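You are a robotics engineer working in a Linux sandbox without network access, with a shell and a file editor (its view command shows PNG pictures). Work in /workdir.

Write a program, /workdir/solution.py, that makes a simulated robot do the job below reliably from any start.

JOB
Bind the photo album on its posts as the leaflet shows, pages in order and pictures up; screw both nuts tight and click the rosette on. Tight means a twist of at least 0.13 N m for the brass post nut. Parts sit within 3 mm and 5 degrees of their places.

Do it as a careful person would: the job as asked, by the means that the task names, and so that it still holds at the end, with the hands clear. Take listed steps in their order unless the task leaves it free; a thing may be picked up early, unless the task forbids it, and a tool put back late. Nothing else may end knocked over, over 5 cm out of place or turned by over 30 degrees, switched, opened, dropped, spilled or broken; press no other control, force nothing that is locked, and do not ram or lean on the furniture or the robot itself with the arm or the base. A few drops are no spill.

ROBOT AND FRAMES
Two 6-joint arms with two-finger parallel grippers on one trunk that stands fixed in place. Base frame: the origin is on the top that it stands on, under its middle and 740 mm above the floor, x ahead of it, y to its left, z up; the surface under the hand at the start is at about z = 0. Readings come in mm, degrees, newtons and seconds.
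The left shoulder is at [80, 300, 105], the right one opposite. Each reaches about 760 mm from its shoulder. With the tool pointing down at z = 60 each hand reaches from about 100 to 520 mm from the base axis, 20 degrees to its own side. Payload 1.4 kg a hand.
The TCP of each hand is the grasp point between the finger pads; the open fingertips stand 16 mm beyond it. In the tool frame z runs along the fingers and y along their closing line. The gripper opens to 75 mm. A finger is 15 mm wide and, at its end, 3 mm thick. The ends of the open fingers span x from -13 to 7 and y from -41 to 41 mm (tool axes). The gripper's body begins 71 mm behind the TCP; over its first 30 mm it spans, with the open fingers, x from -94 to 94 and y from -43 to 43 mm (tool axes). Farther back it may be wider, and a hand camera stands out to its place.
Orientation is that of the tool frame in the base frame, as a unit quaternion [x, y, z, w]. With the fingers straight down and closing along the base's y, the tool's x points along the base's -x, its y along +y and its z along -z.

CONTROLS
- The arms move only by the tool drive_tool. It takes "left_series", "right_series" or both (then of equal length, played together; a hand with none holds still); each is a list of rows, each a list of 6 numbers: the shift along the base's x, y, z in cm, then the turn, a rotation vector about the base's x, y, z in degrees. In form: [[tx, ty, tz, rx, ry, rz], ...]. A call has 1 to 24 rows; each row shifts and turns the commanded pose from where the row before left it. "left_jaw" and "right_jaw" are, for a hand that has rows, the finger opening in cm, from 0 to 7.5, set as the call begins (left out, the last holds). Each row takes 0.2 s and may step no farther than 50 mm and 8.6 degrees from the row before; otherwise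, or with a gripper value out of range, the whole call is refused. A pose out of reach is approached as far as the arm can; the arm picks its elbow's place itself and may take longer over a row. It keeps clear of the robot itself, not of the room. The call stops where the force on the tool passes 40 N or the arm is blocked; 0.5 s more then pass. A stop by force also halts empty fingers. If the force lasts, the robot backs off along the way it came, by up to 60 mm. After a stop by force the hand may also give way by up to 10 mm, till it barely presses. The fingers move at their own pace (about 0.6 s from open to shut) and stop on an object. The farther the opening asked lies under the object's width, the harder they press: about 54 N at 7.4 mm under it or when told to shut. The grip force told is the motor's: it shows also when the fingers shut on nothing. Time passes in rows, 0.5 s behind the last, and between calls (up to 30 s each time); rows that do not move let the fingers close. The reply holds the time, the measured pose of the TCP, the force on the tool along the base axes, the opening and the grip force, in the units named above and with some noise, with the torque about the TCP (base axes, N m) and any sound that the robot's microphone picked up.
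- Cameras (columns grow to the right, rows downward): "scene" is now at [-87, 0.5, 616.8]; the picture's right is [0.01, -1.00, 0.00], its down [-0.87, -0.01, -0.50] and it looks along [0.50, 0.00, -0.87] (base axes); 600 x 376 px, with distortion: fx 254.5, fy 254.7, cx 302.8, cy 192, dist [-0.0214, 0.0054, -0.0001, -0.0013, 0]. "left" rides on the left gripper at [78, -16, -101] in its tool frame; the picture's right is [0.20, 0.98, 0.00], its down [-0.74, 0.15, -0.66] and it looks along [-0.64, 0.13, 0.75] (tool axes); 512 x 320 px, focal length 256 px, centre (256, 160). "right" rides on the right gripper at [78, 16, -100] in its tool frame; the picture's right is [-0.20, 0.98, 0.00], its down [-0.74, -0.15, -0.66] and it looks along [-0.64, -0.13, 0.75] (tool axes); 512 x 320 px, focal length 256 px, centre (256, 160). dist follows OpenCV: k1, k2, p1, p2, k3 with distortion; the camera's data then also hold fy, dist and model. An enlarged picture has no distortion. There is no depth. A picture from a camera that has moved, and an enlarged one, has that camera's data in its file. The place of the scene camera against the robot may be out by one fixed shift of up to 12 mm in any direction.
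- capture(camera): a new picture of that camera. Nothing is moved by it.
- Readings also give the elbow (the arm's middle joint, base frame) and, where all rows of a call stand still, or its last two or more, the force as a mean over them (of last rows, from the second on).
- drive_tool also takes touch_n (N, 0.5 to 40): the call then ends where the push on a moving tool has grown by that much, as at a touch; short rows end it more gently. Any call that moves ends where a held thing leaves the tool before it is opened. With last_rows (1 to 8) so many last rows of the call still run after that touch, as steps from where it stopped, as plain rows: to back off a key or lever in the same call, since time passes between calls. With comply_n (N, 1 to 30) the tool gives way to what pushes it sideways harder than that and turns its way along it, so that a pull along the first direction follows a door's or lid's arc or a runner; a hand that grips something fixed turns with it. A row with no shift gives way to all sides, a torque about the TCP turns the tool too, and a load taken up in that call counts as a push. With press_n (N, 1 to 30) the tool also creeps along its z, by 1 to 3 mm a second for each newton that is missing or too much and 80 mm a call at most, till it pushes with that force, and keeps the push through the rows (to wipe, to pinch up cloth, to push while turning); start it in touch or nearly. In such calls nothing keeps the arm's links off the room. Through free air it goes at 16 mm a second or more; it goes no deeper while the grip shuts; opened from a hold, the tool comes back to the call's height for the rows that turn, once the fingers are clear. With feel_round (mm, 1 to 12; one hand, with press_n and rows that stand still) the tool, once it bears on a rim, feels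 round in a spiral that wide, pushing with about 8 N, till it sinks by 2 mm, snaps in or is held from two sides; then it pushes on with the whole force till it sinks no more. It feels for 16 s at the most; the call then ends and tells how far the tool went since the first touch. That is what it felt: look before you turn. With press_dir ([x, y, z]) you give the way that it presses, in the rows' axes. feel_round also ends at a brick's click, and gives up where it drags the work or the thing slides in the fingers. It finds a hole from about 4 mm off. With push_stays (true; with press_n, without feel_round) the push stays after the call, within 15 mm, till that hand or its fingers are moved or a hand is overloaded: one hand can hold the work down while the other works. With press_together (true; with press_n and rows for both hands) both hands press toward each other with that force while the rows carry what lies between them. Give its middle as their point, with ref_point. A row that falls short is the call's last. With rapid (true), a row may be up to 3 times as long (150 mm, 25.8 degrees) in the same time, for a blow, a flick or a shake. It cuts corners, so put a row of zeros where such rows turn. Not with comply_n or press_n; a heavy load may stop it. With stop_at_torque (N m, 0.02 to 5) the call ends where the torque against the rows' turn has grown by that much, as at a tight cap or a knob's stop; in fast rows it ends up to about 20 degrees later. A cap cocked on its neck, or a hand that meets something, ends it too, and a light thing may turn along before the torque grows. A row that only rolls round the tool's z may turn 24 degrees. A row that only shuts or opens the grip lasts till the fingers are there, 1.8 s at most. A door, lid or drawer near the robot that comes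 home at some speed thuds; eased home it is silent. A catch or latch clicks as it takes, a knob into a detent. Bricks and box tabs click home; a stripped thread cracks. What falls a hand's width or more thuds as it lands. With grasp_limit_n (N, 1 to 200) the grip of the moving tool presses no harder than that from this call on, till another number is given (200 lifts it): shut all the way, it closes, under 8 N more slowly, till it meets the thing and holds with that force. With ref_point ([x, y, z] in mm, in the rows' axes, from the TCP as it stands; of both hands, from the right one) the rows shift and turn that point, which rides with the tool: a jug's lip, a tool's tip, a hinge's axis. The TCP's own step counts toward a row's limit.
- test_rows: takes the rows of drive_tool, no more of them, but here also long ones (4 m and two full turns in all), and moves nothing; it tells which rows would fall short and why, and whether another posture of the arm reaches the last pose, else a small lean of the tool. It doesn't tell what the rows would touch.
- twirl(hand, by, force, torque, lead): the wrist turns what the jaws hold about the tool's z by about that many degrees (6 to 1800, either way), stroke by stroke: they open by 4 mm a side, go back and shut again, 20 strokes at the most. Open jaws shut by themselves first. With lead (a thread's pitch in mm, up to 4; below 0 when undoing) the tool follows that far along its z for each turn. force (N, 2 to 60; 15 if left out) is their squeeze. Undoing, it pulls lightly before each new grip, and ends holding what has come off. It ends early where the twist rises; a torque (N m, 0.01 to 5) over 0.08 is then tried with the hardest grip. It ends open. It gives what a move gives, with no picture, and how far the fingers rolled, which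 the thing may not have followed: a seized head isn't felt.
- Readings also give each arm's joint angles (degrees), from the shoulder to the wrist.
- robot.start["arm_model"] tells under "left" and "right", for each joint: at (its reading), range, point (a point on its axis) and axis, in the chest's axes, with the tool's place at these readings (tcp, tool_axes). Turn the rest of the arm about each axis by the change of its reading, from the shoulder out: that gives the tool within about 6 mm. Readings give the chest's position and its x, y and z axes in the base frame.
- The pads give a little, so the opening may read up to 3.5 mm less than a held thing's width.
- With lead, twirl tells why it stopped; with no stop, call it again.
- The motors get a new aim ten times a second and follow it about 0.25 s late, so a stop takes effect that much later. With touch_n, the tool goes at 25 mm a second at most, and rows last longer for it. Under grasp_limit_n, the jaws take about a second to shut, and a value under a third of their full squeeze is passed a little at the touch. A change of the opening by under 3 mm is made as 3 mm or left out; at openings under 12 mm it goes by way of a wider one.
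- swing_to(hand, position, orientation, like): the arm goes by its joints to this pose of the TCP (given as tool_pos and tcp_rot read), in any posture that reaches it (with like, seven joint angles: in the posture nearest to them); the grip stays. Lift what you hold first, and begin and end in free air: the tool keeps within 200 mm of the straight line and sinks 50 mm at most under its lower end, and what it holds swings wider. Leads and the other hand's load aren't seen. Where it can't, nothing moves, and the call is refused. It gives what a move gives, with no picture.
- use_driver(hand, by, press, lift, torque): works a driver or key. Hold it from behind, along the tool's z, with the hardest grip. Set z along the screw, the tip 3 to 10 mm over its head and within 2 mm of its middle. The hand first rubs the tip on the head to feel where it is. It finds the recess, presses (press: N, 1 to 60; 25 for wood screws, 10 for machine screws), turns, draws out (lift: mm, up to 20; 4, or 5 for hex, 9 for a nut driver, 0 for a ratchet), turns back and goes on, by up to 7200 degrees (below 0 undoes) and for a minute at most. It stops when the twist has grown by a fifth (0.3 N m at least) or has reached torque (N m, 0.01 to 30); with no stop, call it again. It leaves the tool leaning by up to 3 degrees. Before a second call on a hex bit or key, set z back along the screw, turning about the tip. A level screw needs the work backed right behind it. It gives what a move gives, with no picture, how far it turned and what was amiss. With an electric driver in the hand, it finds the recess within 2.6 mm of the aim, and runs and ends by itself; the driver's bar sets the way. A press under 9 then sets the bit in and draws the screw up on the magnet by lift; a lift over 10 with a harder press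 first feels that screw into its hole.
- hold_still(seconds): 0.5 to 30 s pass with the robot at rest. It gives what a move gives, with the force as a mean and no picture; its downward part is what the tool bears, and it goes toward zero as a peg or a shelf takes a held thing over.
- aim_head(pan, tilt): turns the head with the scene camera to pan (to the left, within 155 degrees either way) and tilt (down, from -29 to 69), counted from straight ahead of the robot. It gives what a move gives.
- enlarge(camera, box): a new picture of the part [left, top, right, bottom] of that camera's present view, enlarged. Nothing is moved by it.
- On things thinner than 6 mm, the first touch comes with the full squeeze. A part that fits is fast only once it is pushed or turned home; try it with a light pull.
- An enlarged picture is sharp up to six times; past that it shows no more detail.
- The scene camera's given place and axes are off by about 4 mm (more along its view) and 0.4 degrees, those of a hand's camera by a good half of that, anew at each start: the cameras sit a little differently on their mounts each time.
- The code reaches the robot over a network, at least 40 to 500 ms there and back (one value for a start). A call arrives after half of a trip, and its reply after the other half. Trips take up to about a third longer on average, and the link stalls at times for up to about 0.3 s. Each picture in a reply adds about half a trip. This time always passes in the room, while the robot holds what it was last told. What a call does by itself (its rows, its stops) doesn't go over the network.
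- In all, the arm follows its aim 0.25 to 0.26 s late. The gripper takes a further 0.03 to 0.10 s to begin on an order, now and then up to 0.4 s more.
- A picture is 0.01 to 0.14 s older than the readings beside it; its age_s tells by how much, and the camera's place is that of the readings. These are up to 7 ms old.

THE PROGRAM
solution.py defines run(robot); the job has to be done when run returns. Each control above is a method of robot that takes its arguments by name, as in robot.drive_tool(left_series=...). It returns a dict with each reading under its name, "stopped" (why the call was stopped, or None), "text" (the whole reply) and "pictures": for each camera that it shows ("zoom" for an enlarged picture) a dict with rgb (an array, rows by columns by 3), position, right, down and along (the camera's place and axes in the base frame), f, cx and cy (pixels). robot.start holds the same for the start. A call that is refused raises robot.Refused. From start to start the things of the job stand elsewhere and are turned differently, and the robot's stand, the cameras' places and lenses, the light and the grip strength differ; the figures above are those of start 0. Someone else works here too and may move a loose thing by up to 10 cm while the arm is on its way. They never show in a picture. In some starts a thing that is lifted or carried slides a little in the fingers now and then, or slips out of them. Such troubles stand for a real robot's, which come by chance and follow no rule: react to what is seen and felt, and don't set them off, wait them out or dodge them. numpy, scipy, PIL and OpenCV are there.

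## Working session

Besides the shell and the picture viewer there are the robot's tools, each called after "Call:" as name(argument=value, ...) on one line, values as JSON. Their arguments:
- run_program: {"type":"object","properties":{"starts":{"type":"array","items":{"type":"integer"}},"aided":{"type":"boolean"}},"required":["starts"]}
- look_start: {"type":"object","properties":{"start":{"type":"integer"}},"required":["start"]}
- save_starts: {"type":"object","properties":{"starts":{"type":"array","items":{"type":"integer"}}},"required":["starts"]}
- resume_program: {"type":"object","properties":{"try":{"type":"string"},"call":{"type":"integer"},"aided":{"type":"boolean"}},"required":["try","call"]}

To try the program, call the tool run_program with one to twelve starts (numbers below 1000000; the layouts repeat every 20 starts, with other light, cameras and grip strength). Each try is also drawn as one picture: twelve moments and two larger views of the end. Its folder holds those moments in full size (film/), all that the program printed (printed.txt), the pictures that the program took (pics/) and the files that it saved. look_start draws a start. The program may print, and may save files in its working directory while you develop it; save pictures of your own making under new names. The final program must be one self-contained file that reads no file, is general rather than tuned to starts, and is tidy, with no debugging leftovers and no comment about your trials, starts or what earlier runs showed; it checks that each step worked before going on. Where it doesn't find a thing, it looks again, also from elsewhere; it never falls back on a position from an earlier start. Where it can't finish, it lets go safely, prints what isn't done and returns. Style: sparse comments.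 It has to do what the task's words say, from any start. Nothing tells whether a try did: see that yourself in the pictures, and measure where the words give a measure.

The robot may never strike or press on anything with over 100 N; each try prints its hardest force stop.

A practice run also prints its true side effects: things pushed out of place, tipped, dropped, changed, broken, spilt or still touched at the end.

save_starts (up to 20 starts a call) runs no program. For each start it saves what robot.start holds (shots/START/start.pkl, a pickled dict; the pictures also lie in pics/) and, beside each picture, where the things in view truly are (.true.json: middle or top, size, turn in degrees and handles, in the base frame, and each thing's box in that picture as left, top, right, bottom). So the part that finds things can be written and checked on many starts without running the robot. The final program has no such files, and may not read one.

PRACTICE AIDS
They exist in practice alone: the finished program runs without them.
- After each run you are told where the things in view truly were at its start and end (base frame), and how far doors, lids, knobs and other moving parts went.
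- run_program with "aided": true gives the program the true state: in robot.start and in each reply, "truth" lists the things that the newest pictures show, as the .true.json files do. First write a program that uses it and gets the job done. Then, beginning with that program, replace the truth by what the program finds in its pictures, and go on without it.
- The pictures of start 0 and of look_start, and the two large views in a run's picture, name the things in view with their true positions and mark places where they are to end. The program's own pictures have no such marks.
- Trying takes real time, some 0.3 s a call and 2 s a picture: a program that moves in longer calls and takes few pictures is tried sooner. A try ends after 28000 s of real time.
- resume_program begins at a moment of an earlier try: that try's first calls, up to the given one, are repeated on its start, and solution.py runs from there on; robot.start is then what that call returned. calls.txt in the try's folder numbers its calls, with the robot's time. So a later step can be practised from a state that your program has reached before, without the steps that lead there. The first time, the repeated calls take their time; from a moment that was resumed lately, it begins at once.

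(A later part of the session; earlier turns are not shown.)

View /tmp/all0.png

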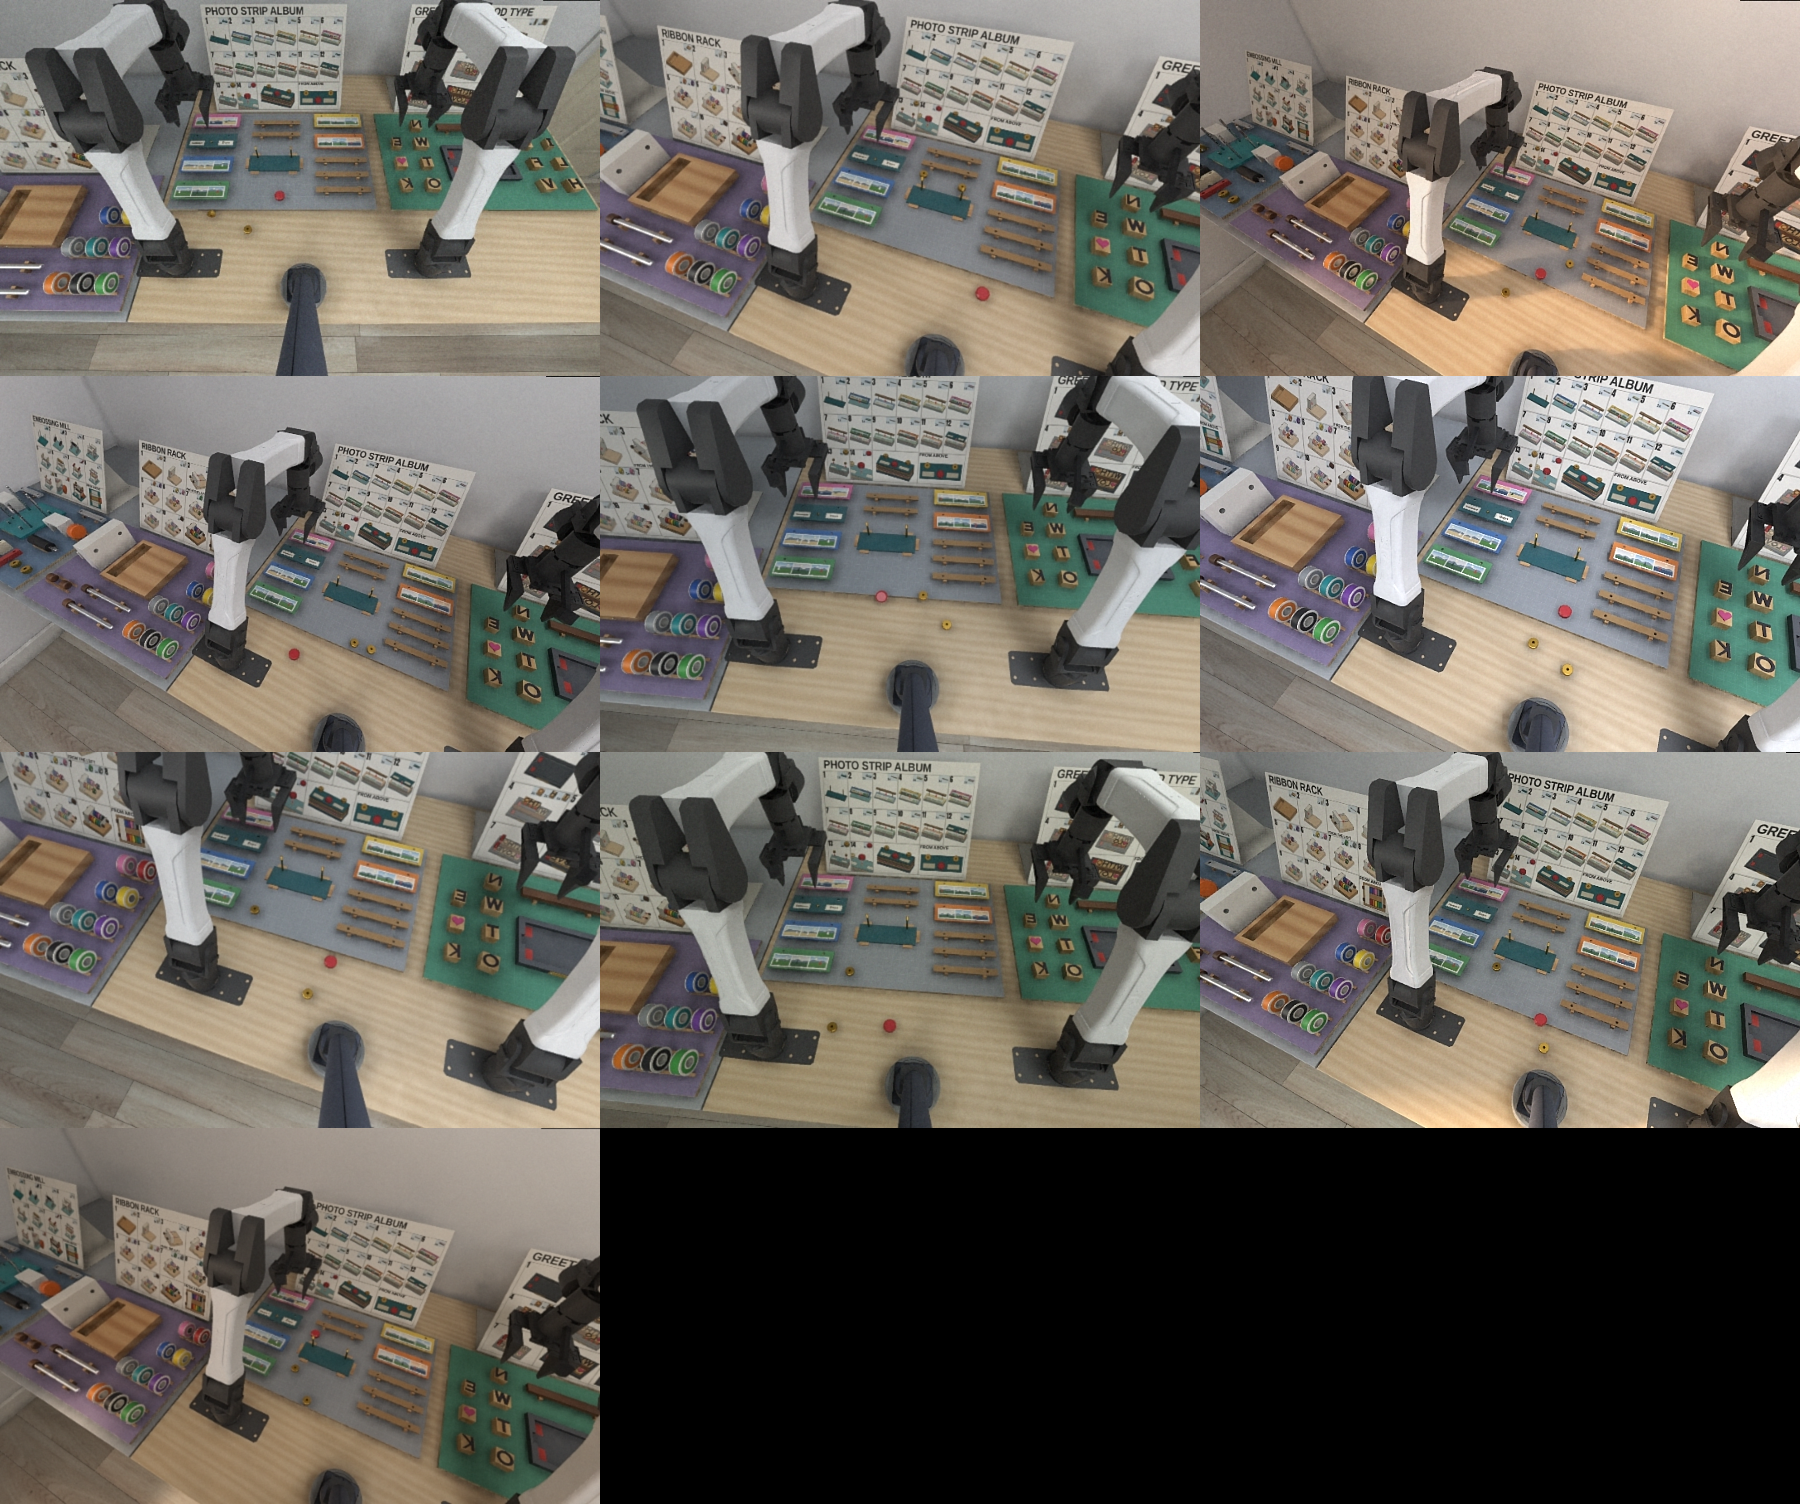

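```bash
cd /workdir; cat > solution.py <<'E'
def run(robot):
    r=robot.enlarge(camera='scene',box=[195,0,355,115]); print(r['text']); print({k:v for k,v in r['pictures']['zoom'].items() if k!='rgb'}, r['pictures']['zoom']['rgb'].shape)
    for b in ([200,15,280,65],[270,15,350,65],[200,45,280,95],[270,45,350,95],[200,75,280,125],[270,75,350,125],[230,135,320,190],[165,105,255,160],[160,150,250,205],[300,105,390,160],[300,150,390,205],[195,185,295,245]):
        robot.enlarge(camera='scene',box=b)
    robot.enlarge(camera='left',box=[130,0,370,150])
E
python3 - <<'E'
from PIL import Image
E
```

```text
(no output)
```

Call:
run_program(starts=[0])

```text
start 0: the program ran to its end; ended at 6 s after 14 calls; force stops 0; side effects: none; picture: runs/003_start0/film.png
truly, at the start (base frame, mm): blue album page middle [341.0, 282.0, 23.0], turned -90.0 degrees; brown spacer strip middle [255.0, -108.0, 21.0], turned -90.0 degrees; yellow album page middle [515.0, -108.0, 23.0], turned -90.0 degrees; brown spacer strip middle [305.0, -108.0, 21.0], turned -90.0 degrees; pink album page middle [515.0, 282.0, 23.0], turned -90.0 degrees; brown spacer strip middle [355.0, -108.0, 21.0], turned -90.0 degrees; green album page middle [254.0, 282.0, 23.0], turned -90.0 degrees; brown spacer strip middle [455.0, 87.0, 21.0], turned -90.0 degrees; orange album page middle [428.0, -108.0, 23.0], turned -90.0 degrees; brown spacer strip middle [505.0, 87.0, 21.0], turned -90.0 degrees; teal front cover middle [428.0, 282.0, 24.0], turned -90.0 degrees; brass post nut middle [187.0, 244.0, 10.0], turned -90.0 degrees; brass post nut middle [143.0, 143.0, 7.0], turned 139.0 degrees; red rosette stud middle [239.0, 66.0, 15.0], turned -153.0 degrees;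 letter e block middle [418.0, -282.0, 21.0], turned -93.0 degrees; heart block middle [344.0, -282.0, 21.0], turned -89.0 degrees
truly, at the end (base frame, mm): blue album page middle [341.0, 282.0, 23.0], turned -90.0 degrees; brown spacer strip middle [255.0, -108.0, 21.0], turned -90.0 degrees; yellow album page middle [515.0, -108.0, 23.0], turned -90.0 degrees; brown spacer strip middle [305.0, -108.0, 21.0], turned -90.0 degrees; pink album page middle [515.0, 282.0, 23.0], turned -90.0 degrees; brown spacer strip middle [355.0, -108.0, 21.0], turned -90.0 degrees; green album page middle [254.0, 282.0, 23.0], turned -90.0 degrees; brown spacer strip middle [455.0, 87.0, 21.0], turned -90.0 degrees; orange album page middle [428.0, -108.0, 23.0], turned -90.0 degrees; brown spacer strip middle [505.0, 87.0, 21.0], turned -90.0 degrees; teal front cover middle [428.0, 282.0, 24.0], turned -90.0 degrees; brass post nut middle [187.0, 244.0, 10.0], turned -90.0 degrees; brass post nut middle [143.0, 143.0, 7.0], turned 139.0 degrees; red rosette stud middle [239.0, 66.0, 15.0], turned -153.0 degrees; letter e block middle [418.0, -282.0, 21.0], turned -93.0 degrees; heart block middle [344.0, -282.0, 21.0], turned -89.0 degrees
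3.22 times; it has an f, cx and cy of its own
{'position': array([-8.700e+01,  5.000e-01,  6.168e+02]), 'right': array([ 0.0071, -1.    ,  0.    ]), 'down': array([-0.8678, -0.0062, -0.4969]), 'along': array([ 0.4969,  0.0035, -0.8678]), 'f': 818.6, 'cx': 389.7, 'cy': 624.5, 'age_s': 0.05} (377, 600, 3)
```

View /tmp/all1.png

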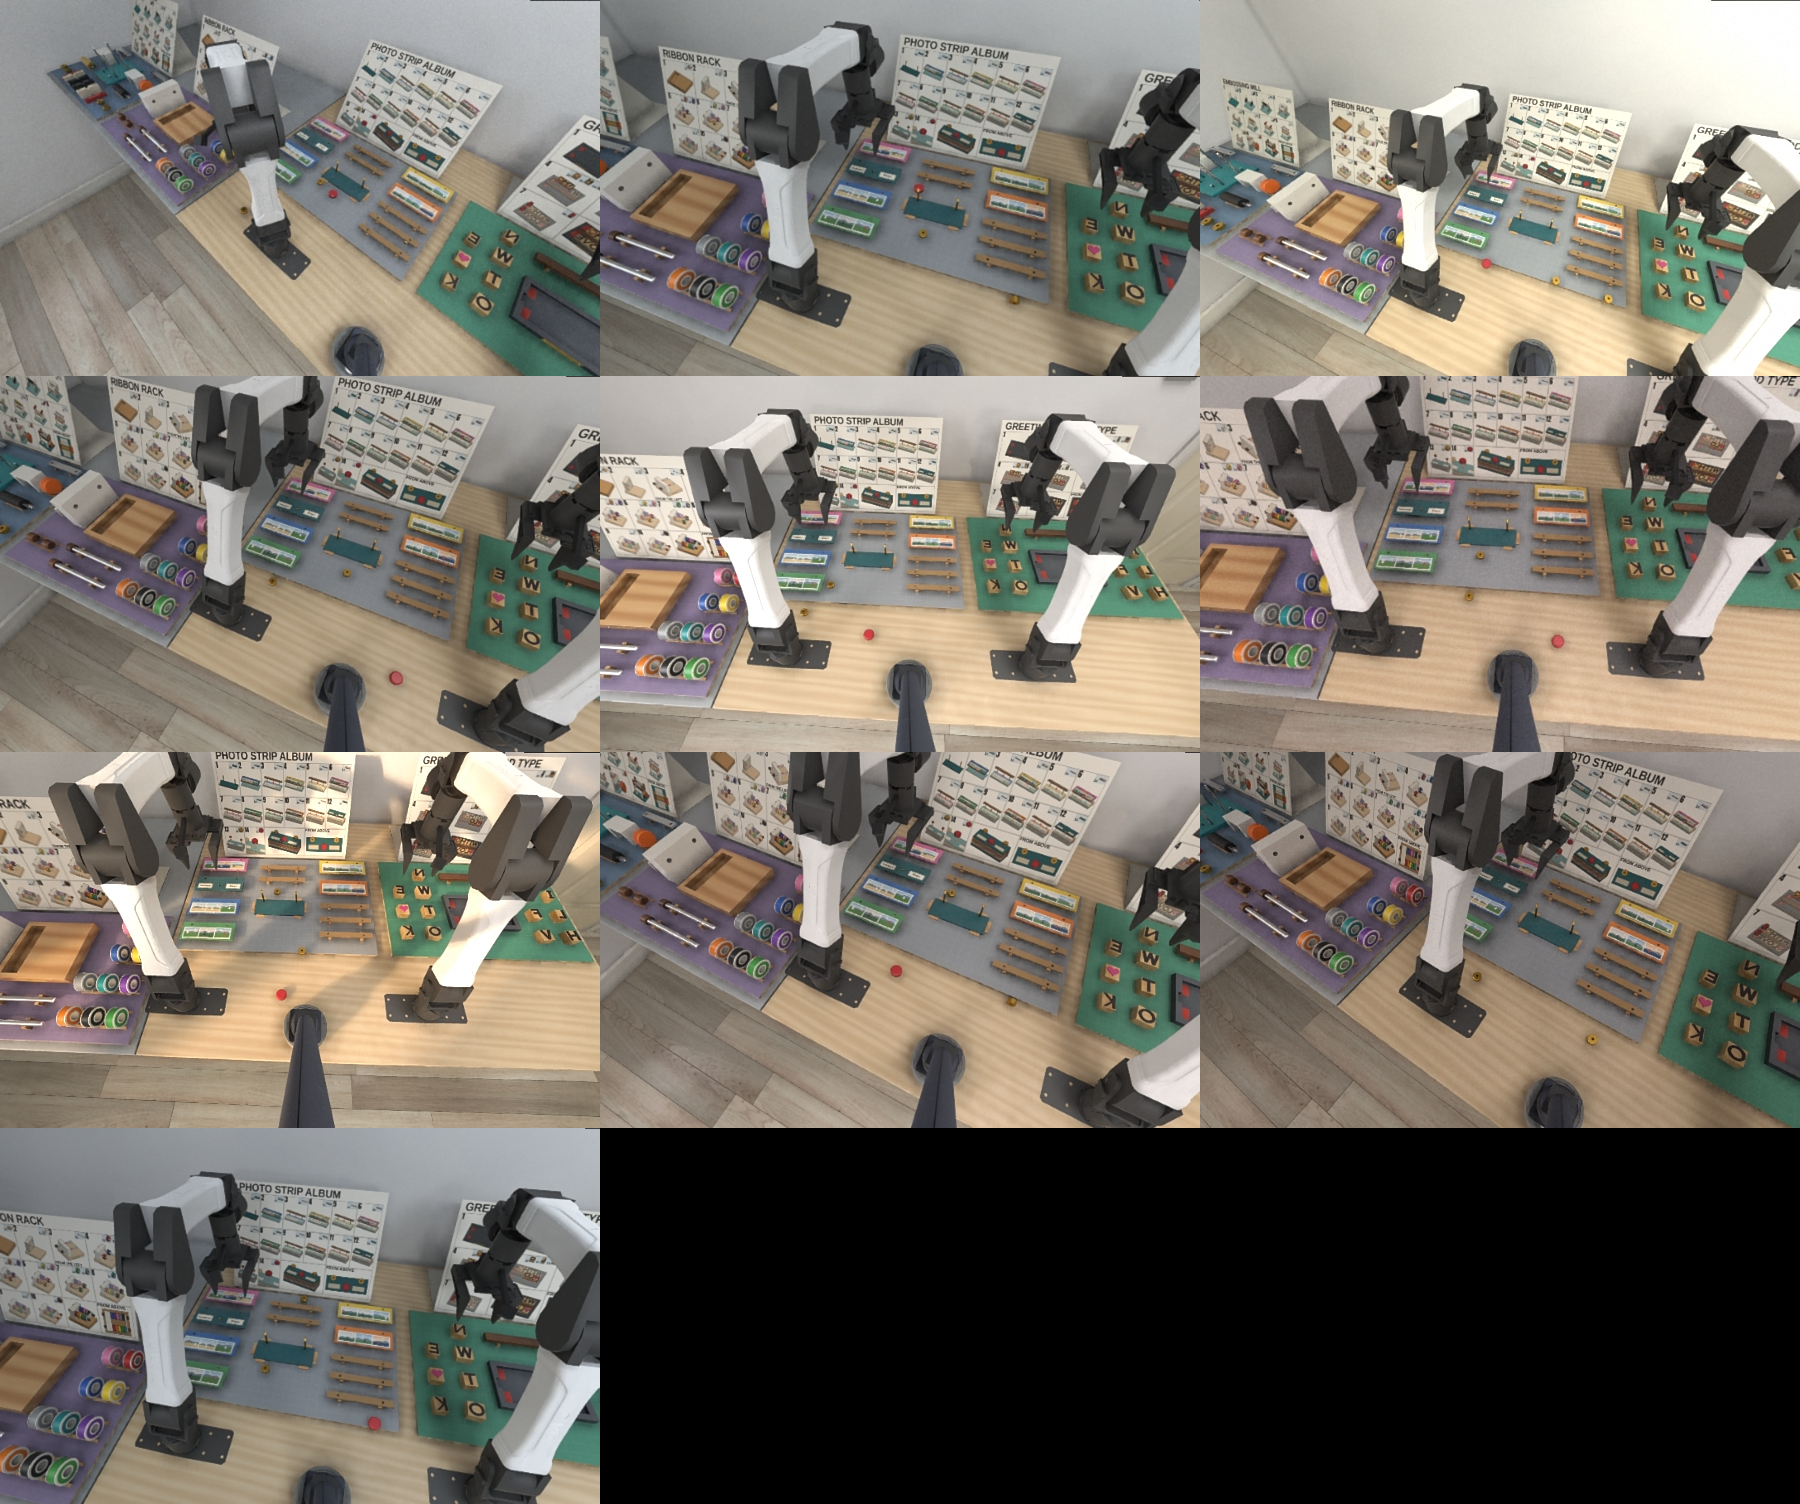

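```bash
cd /workdir; ls runs/003_start0 runs/003_start0/pics; cat runs/003_start0/calls.txt | head; cat > mont.py <<'E'
import sys
from PIL import Image, ImageDraw
def mont(files,out,cols=3,scale=1.0):
    ims=[Image.open(f).convert('RGB') for f in files]
    w=int(max(i.width for i in ims)*scale);h=int(max(i.height for i in ims)*scale)
    W=Image.new('RGB',(w*cols,h*((len(ims)+cols-1)//cols)))
    for k,i in enumerate(ims):
        i=i.resize((int(i.width*scale),int(i.height*scale)),Image.LANCZOS)
        ImageDraw.Draw(i).text((3,3),files[k].split('/')[-1],fill=(255,255,0))
        W.paste(i,(w*(k%cols),h*(k//cols)))
    W.save(out)
if __name__=='__main__':
    mont(sys.argv[4:],sys.argv[1],int(sys.argv[2]),float(sys.argv[3]))
E
python3 mont.py /tmp/a.png 2 1.3 $(ls runs/003_start0/pics/*zoom.png | sed -n 2,7p); python3 mont.py /tmp/b.png 3 1 $(ls runs/003_start0/pics/*zoom.png | sed -n 8,14p)
```

```text
runs/003_start0:
calls.txt
film
film.png
pics
printed.txt
solution.py

runs/003_start0/pics:
000_left.json
000_left.png
000_right.json
000_right.png
000_scene.json
000_scene.png
001_zoom.json
001_zoom.png
002_zoom.json
002_zoom.png
003_zoom.json
003_zoom.png
004_zoom.json
004_zoom.png
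005_zoom.json
005_zoom.png
006_zoom.json
006_zoom.png
007_zoom.json
007_zoom.png
008_zoom.json
008_zoom.png
009_zoom.json
009_zoom.png
010_zoom.json
010_zoom.png
011_zoom.json
011_zoom.png
012_zoom.json
012_zoom.png
013_zoom.json
013_zoom.png
015_zoom.json
015_zoom.png
1 0.2 s enlarge
2 0.6 s enlarge
3 0.9 s enlarge
4 1.4 s enlarge
5 1.8 s enlarge
6 2.2 s enlarge
7 2.6 s enlarge
8 3.0 s enlarge
9 3.5 s enlarge
10 3.9 s enlarge
```

View /tmp/a.png

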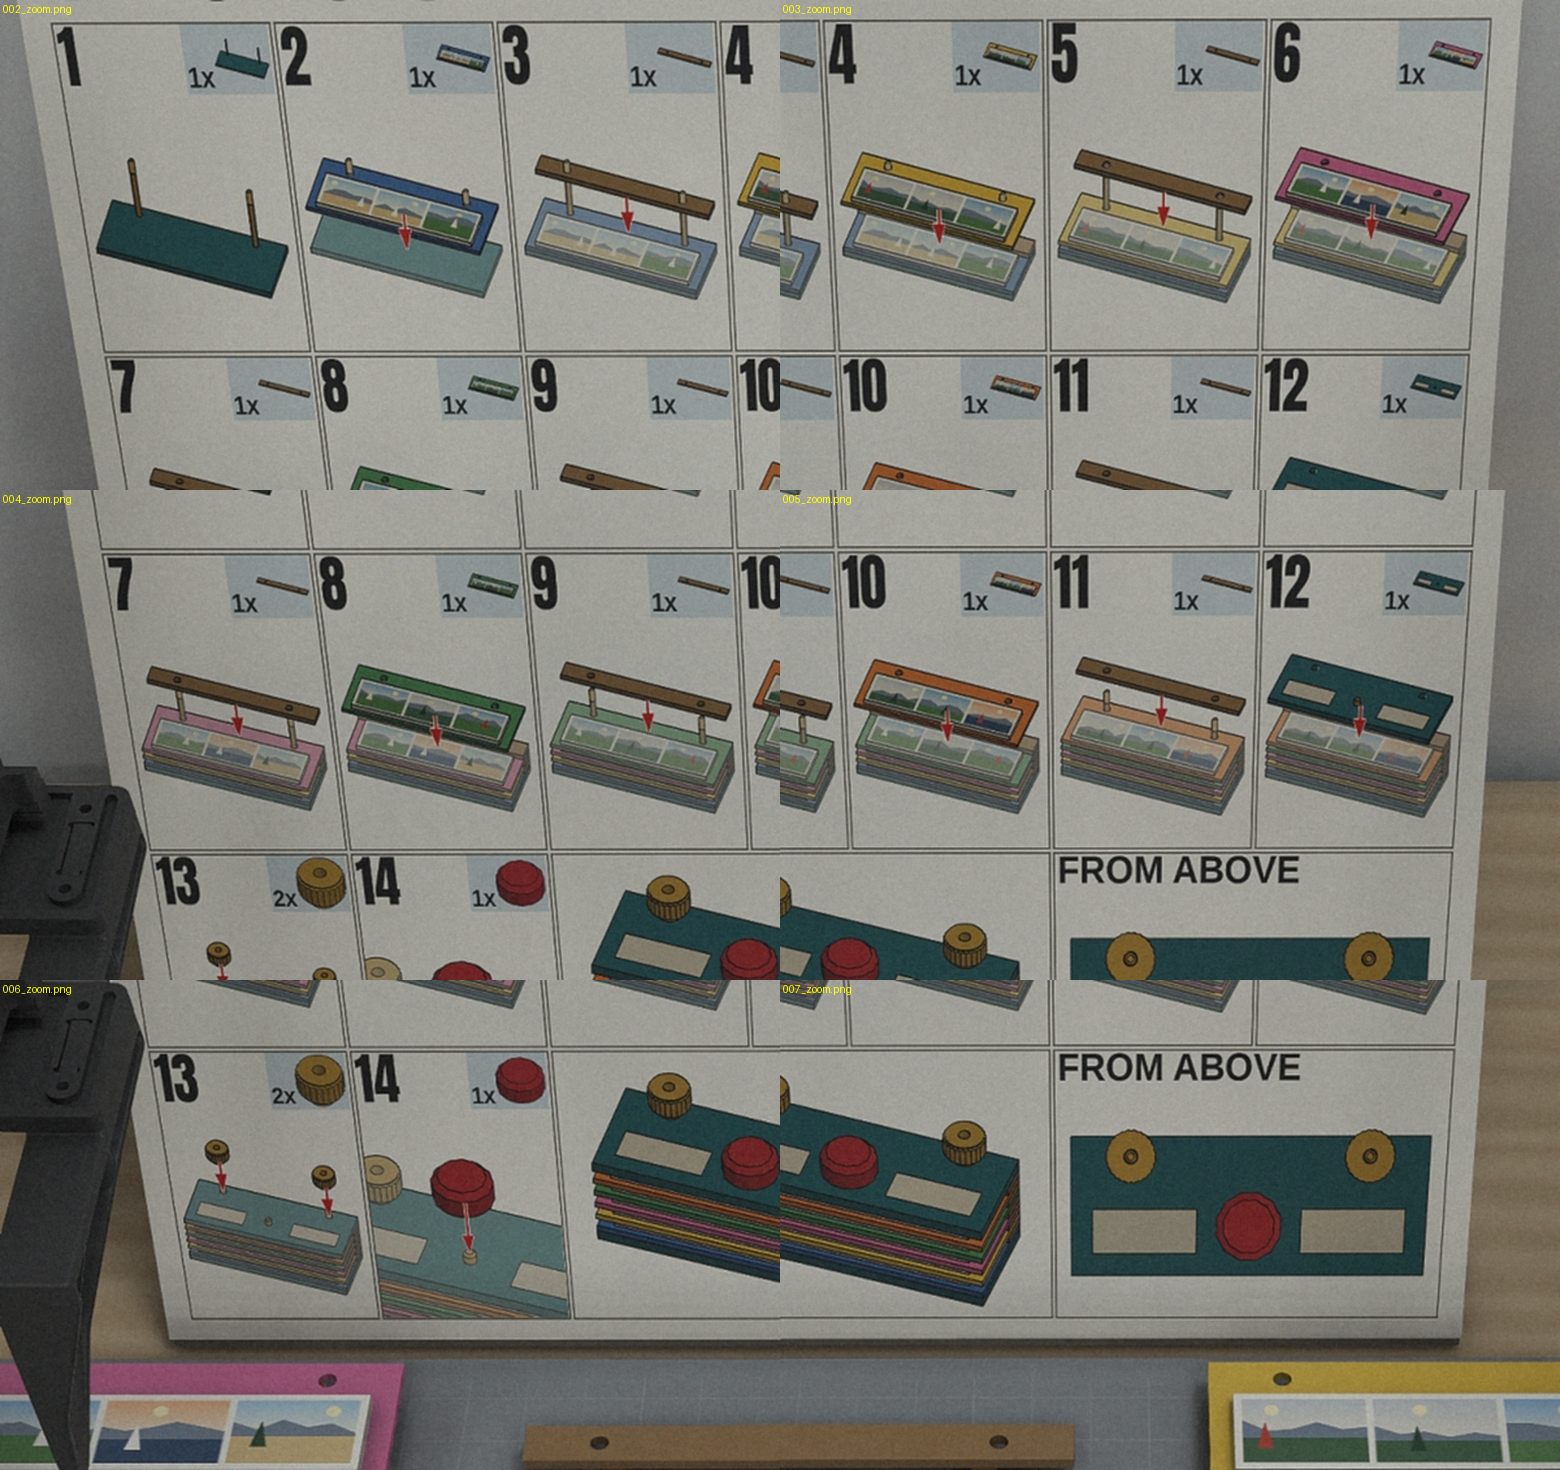

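View /tmp/b.png

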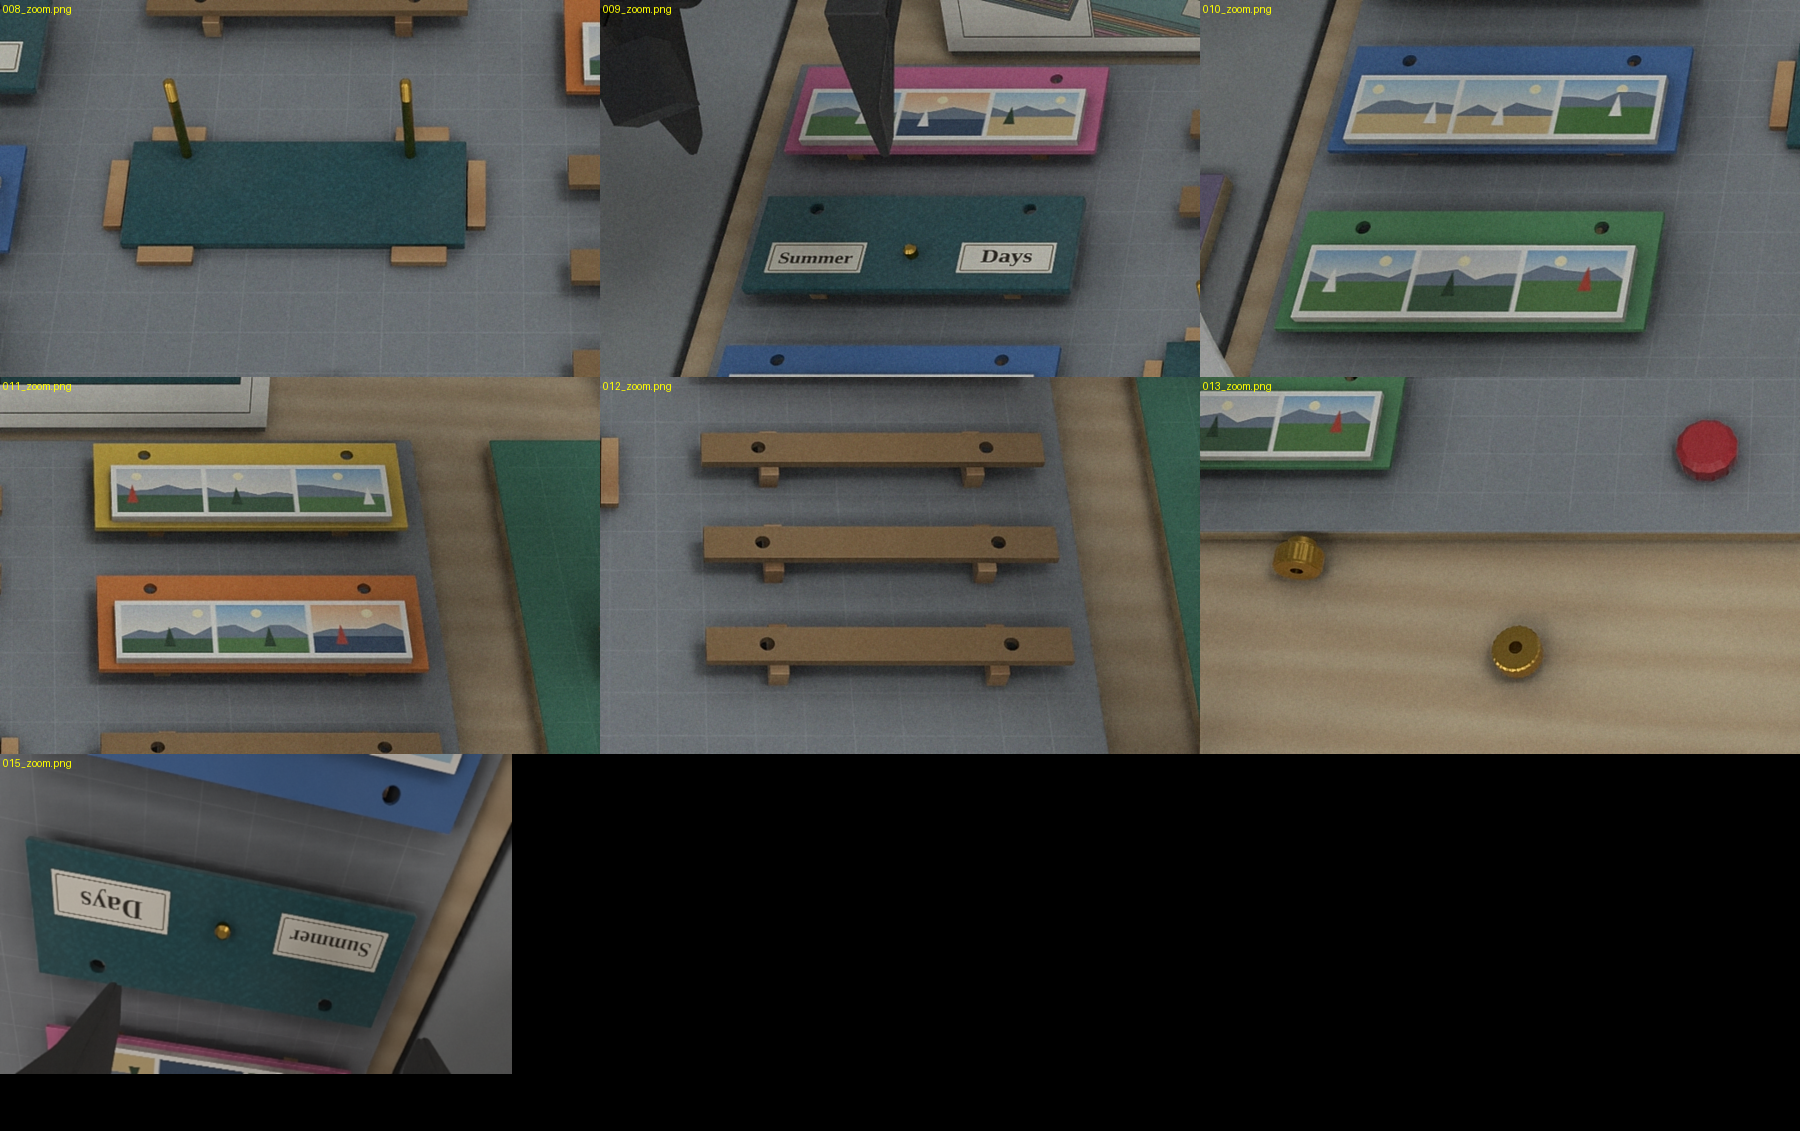

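```bash
cd /workdir
cat > solution.py <<'E'
import numpy as np, pickle, time
from scipy.spatial.transform import Rotation as Ro
def show(tag,r,h='left'):
    print(tag, r['time_s'], r[h+'_tool_pos'], np.round((Ro.from_quat(r[h+'_tcp_rot'])*Ro.from_quat([0,1,0,0]).inv()).as_rotvec(degrees=True),2), r[h+'_force'], r[h+'_joint angles'], r['stopped'], list(r.get('pictures',{})))
def run(robot):
    show('start',robot.start)
    t=time.time()
    r=robot.drive_tool(left_series=[[0,0,0,0,0,0]]); show('zero',r); print(r['text']); print(list(r)); print(time.time()-t)
    r=robot.drive_tool(left_series=[[-0.3,-1.7,0.1,0,0,-7.5]]*12); show('move',r)
    r=robot.hold_still(seconds=1); show('still',r); print(r['text'])
    for ax in range(3):
      for s in (1,1,1,1,1,-1,-1,-1,-1,-1):
        row=[0]*6; row[ax]=0.1*s
        r=robot.drive_tool(left_series=[row]); show(f'ax{ax} {s}',r)
    print(time.time()-t)
    print(robot.test_rows(left_series=[[-20,0,-8,0,0,0],[-10,0,0,0,0,0]]))
    import inspect
    print([a for a in dir(robot) if not a.startswith('_')])
E
```

```text
(no output)
```

Call:
run_program(starts=[0])

```text
start 0: the program ran to its end; ended at 36 s after 34 calls; force stops 0; side effects: none; picture: runs/004_start0/film.png
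truly, at the start (base frame, mm): blue album page middle [341.0, 282.0, 23.0], turned -90.0 degrees; brown spacer strip middle [255.0, -108.0, 21.0], turned -90.0 degrees; yellow album page middle [515.0, -108.0, 23.0], turned -90.0 degrees; brown spacer strip middle [305.0, -108.0, 21.0], turned -90.0 degrees; pink album page middle [515.0, 282.0, 23.0], turned -90.0 degrees; brown spacer strip middle [355.0, -108.0, 21.0], turned -90.0 degrees; green album page middle [254.0, 282.0, 23.0], turned -90.0 degrees; brown spacer strip middle [455.0, 87.0, 21.0], turned -90.0 degrees; orange album page middle [428.0, -108.0, 23.0], turned -90.0 degrees; brown spacer strip middle [505.0, 87.0, 21.0], turned -90.0 degrees; teal front cover middle [428.0, 282.0, 24.0], turned -90.0 degrees; brass post nut middle [187.0, 244.0, 10.0], turned -90.0 degrees; brass post nut middle [143.0, 143.0, 7.0], turned 139.0 degrees; red rosette stud middle [239.0, 66.0, 15.0], turned -153.0 degrees; letter e block middle [418.0, -282.0, 21.0], turned -93.0 degrees; heart block middle [344.0, -282.0, 21.0], turned -89.0 degrees
truly, at the end (base frame, mm): blue album page middle [341.0, 282.0, 23.0], turned -90.0 degrees; brown spacer strip middle [255.0, -108.0, 21.0], turned -90.0 degrees; yellow album page middle [515.0, -108.0, 23.0], turned -90.0 degrees; brown spacer strip middle [305.0, -108.0, 21.0], turned -90.0 degrees; pink album page middle [515.0, 282.0, 23.0], turned -90.0 degrees; brown spacer strip middle [355.0, -108.0, 21.0], turned -90.0 degrees; green album page middle [254.0, 282.0, 23.0], turned -90.0 degrees; brown spacer strip middle [455.0, 87.0, 21.0], turned -90.0 degrees; orange album page middle [428.0, -108.0, 23.0], turned -90.0 degrees; brown spacer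 strip middle [505.0, 87.0, 21.0], turned -90.0 degrees; teal front cover middle [428.0, 282.0, 24.0], turned -90.0 degrees; brass post nut middle [187.0, 244.0, 10.0], turned -90.0 degrees; brass post nut middle [143.0, 143.0, 7.0], turned 139.0 degrees; red rosette stud middle [239.0, 66.0, 15.0], turned -153.0 degrees; letter e block middle [418.0, -282.0, 21.0], turned -93.0 degrees; heart block middle [344.0, -282.0, 21.0], turned -89.0 degrees
3, -2.8, 0.6] [39.1, 28.0, 0.0, 65.3, 87.3, 89.9, -50.3] None []
ax1 -1 21.9 [361.1, 97.8, 143.9] [ -0.25   0.64 -89.51] [-0.8, 0.1, -1.1] [39.2, 28.0, 0.0, 65.3, 87.3, 89.9, -50.3] None []
ax1 -1 23.0 [360.9, 97.3, 144.0] [ -0.13   0.64 -89.59] [-1.7, 0.5, -1.5] [39.3, 28.0, 0.0, 65.3, 87.3, 89.9, -50.3] None []
ax1 -1 23.9 [360.8, 96.4, 144.4] [ -0.13   0.51 -89.59] [-0.8, 0.7, -1.9] [39.4, 28.0, 0.0, 65.2, 87.3, 89.9, -50.3] None []
ax1 -1 24.9 [360.9, 95.2, 145.4] [ -0.13   0.25 -89.84] [-1.7, 2.7, -2.5] [39.5, 28.0, 0.0, 64.9, 87.4, 89.9, -50.2] None []
ax1 -1 25.9 [361.6, 94.1, 145.7] [ -0.13   0.13 -89.84] [-2.8, 3.1, -1.6] [39.6, 28.2, 0.0, 64.5, 87.4, 89.9, -50.2] None []
ax2 1 26.9 [361.9, 93.3, 145.8] [ -0.13   0.13 -89.84] [-1.8, 2.0, -2.5] [39.7, 28.4, 0.0, 64.2, 87.5, 89.9, -50.2] None []
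ax2 1 27.9 [361.9, 93.2, 145.8] [ -0.13   0.13 -89.84] [-3.2, 2.6, -1.6] [39.7, 28.4, 0.0, 64.2, 87.5, 89.9, -50.2] None []
ax2 1 28.8 [360.7, 93.3, 146.4] [ -0.13   0.38 -89.84] [-1.2, 1.9, -1.9] [39.8, 28.3, 0.0, 64.2, 87.8, 89.9, -50.1] None []
ax2 1 29.9 [360.7, 93.4, 146.9] [ -0.13   0.38 -89.84] [4.1, -2.5, 1.4] [39.8, 28.3, 0.0, 64.1, 87.9, 89.9, -50.2] None []
ax2 1 30.9 [360.7, 93.4, 146.9] [ -0.13   0.38 -89.84] [1.2, -0.1, -1.2] [39.8, 28.4, 0.0, 64.0, 87.9, 89.9, -50.1] None []
ax2 -1 31.8 [360.6, 93.4, 146.9] [ -0.13   0.38 -89.84] [-0.7, 1.0, -1.2] [39.8, 28.3, 0.0, 64.0, 87.9, 89.9, -50.1] None []
ax2 -1 32.8 [359.9, 93.8, 146.2] [ -0.13   0.51 -89.84] [2.7, -2.6, 1.4] [39.8, 28.3, 0.0, 64.4, 87.9, 89.9, -50.1] None []
ax2 -1 33.8 [360.4, 94.2, 146.0] [ -0.13   0.51 -89.84] [3.1, -1.9, 1.7] [39.7, 28.3, 0.0, 64.3, 87.8, 89.9, -50.2] None []
ax2 -1 34.7 [360.4, 94.3, 146.0] [ -0.13   0.51 -89.84] [1.9, -2.3, 1.4] [39.7, 28.3, 0.0, 64.4, 87.8, 89.9, -50.2] None []
ax2 -1 35.7 [360.7, 94.8, 145.8] [ -0.13   0.51 -89.84] [1.3, -2.1, 1.8] [39.6, 28.3, 0.0, 64.4, 87.8, 89.9, -50.2] None []
21.5878267288208
{'stopped': None, 'text': "left hand would fall short: row 2 (row 2: the arm would meet the robot's body; short by 16.0 mm and 0.0 degrees; no clear posture reaches the last pose from here; it does with the tool turned by [0.0, 15.0, 0.0] degrees about the base axes)", 'left hand would fall short': "row 2 (row 2: the arm would meet the robot's body; short by 16.0 mm and 0.0 degrees; no clear posture reaches the last pose from here; it does with the tool turned by [0.0, 15.0, 0.0] degrees about the base axes)", 'pictures': {}}
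['Refused', 'start']
```

```bash
cd /workdir; cut -c1-260 runs/004_start0/printed.txt | head -62
```

```text
start 0.0 [396.7, 297.1, 132.7] [-0.23  0.23  0.34] [-0.3, -0.4, -0.2] [0.3, 24.8, 0.0, 72.5, 82.9, 89.7, 0.5] None ['scene', 'right', 'left']
zero 0.9 [396.7, 296.9, 132.7] [-0.23  0.23  0.23] [0.5, 0.1, 0.3] [0.3, 24.8, 0.0, 72.5, 82.9, 89.7, 0.5] None []
time_s: 0.9
left_tool_pos: [396.7, 296.9, 132.7]
left_tcp_rot: [-0.002, 1.0, -0.002, -0.002]
left_force: [0.5, 0.1, 0.3]
left_mean force: [0.09, -0.23, 0.03]
left_torque: [0.01, -0.03, -0.02]
left_finger_gap: 75.0
left_grip_force: 0.0
left_joint angles: [0.3, 24.8, 0.0, 72.5, 82.9, 89.7, 0.5]
left_elbow: [190.9, 298.9, 344.9]
right_tool_pos: [398.2, -297.5, 131.1]
right_tcp_rot: [0.002, 1.0, 0.002, 0.001]
right_force: [0.3, -0.1, -0.3]
right_mean force: [-0.62, 0.03, -0.11]
right_torque: [-0.01, 0.01, -0.01]
right_finger_gap: 75.0
right_grip_force: 0.1
right_joint angles: [0.3, 24.8, 0.0, 72.8, 82.2, 89.8, 0.4]
right_elbow: [191.0, -299.0, 345.2]
left joints allow a turn about the tool's z of: [120.0, -120.0]
chest position: [-0.0, -0.0, 105.1]
chest axes: [[1.0, 0.0, 0.0], [0.0, 1.0, 0.0], [0.0, 0.0, 1.0]]
head pan, tilt: [0.4, 60.2]
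['stopped', 'text', 'time_s', 'left_tool_pos', 'left_tcp_rot', 'left_force', 'left_mean force', 'left_torque', 'left_finger_gap', 'left_grip_force', 'left_joint angles', 'left_elbow', 'right_tool_pos', 'right_tcp_rot', 'right_force', 'right_mean force', 'right
0.536658763885498
move 4.0 [360.1, 95.7, 145.1] [ -0.25   0.13 -89.35] [-3.7, 3.5, -2.4] [39.5, 27.6, 0.0, 65.5, 86.9, 89.9, -49.8] None []
still 6.0 [360.2, 95.4, 145.4] [ -0.13   0.   -89.35] [-2.4, 2.2, -1.4] [39.5, 27.7, 0.0, 65.4, 87.0, 89.9, -49.8] None []
time_s: 6.0
left_tool_pos: [360.2, 95.4, 145.4]
left_tcp_rot: [0.703, 0.711, -0.001, 0.0]
left_force: [-2.4, 2.2, -1.4]
left_mean force: [-3.11, 2.12, -1.85]
left_torque: [0.0, -0.03, 0.04]
left_finger_gap: 75.0
left_grip_force: 0.2
left_joint angles: [39.5, 27.7, 0.0, 65.4, 87.0, 89.9, -49.8]
left_elbow: [170.2, 209.1, 338.9]
right_tool_pos: [398.3, -297.6, 131.1]
right_tcp_rot: [0.002, 1.0, 0.002, 0.001]
right_force: [0.9, 0.1, -0.9]
right_mean force: [-0.05, 0.14, -0.01]
right_torque: [-0.02, -0.04, 0.03]
right_finger_gap: 75.0
right_grip_force: 0.0
right_joint angles: [0.3, 24.8, 0.0, 72.8, 82.2, 89.8, 0.4]
right_elbow: [191.0, -299.0, 345.2]
chest position: [-0.0, -0.0, 105.1]
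chest axes: [[1.0, 0.0, 0.0], [0.0, 1.0, 0.0], [0.0, 0.0, 1.0]]
head pan, tilt: [0.4, 60.2]
ax0 1 7.0 [361.4, 95.1, 144.9] [ -0.13   0.13 -89.35] [-3.5, 2.9, -1.8] [39.4, 28.0, 0.0, 65.0, 87.1, 89.9, -50.0] None []
ax0 1 8.0 [362.8, 94.8, 145.3] [ -0.13   0.13 -89.35] [-3.8, 2.7, -1.3] [39.3, 28.3, 0.0, 64.4, 87.3, 89.9, -50.1] None []
ax0 1 8.9 [363.0, 94.8, 144.8] [ -0.13   0.13 -89.35] [-2.8, 1.4, -1.7] [39.3, 28.4, 0.0, 64.4, 87.3, 89.9, -50.1] None []
ax0 1 10.0 [365.2, 94.1, 144.9] [ -0.13   0.13 -89.35] [-3.9, 2.4, -2.0] [39.2, 28.9, 0.0, 63.6, 87.6, 89.9, -50.2] None []
ax0 1 11.0 [365.7, 94.0, 145.2] [ -0.13   0.13 -89.35] [-4.0, 2.0, -2.9] [39.2, 29.1, 0.0, 63.3, 87.7, 89.9, -50.2] None []
ax0 -1 12.0 [365.4, 93.9, 145.1] [ -0.13   0.13 -89.35] [0.7, -1.0, 1.9] [39.2, 29.0, 0.0, 63.4, 87.7, 89.9, -50.2] None []
ax0 -1 13.0 [363.8, 94.2, 144.1] [ -0.13   0.51 -89.51] [1.9, -1.4, -0.7] [39.4, 28.9, 0.0, 63.8, 87.7, 89.9, -50.2] None []
ax0 -1 13.9 [362.3, 94.1, 143.8] [ -0.13   0.64 -89.67] [4.8, -3.3, 2.1] [39.5, 28.7, 0.0, 64.2, 87.6, 89.9, -50.2] None []
ax0 -1 15.0 [361.8, 93.3, 143.8] [ -0.13   0.64 -89.84] [2.9, -2.5, 0.9] [39.7, 28.7, 0.0, 64.2, 87.6, 89.9, -50.2] None []
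ax0 -1 16.0 [361.1, 94.0, 144.0] [ -0.13   0.64 -89.84] [3.2, -2.5, 1.5] [39.7, 28.6, 0.0, 64.4, 87.6, 89.9, -50.2] None []
ax1 1 17.0 [361.1, 94.9, 143.9] [ -0.25   0.76 -89.67] [4.0, -3.8, 2.2] [39.5, 28.4, 0.0, 64.7, 87.5, 89.9, -50.2] None []
```

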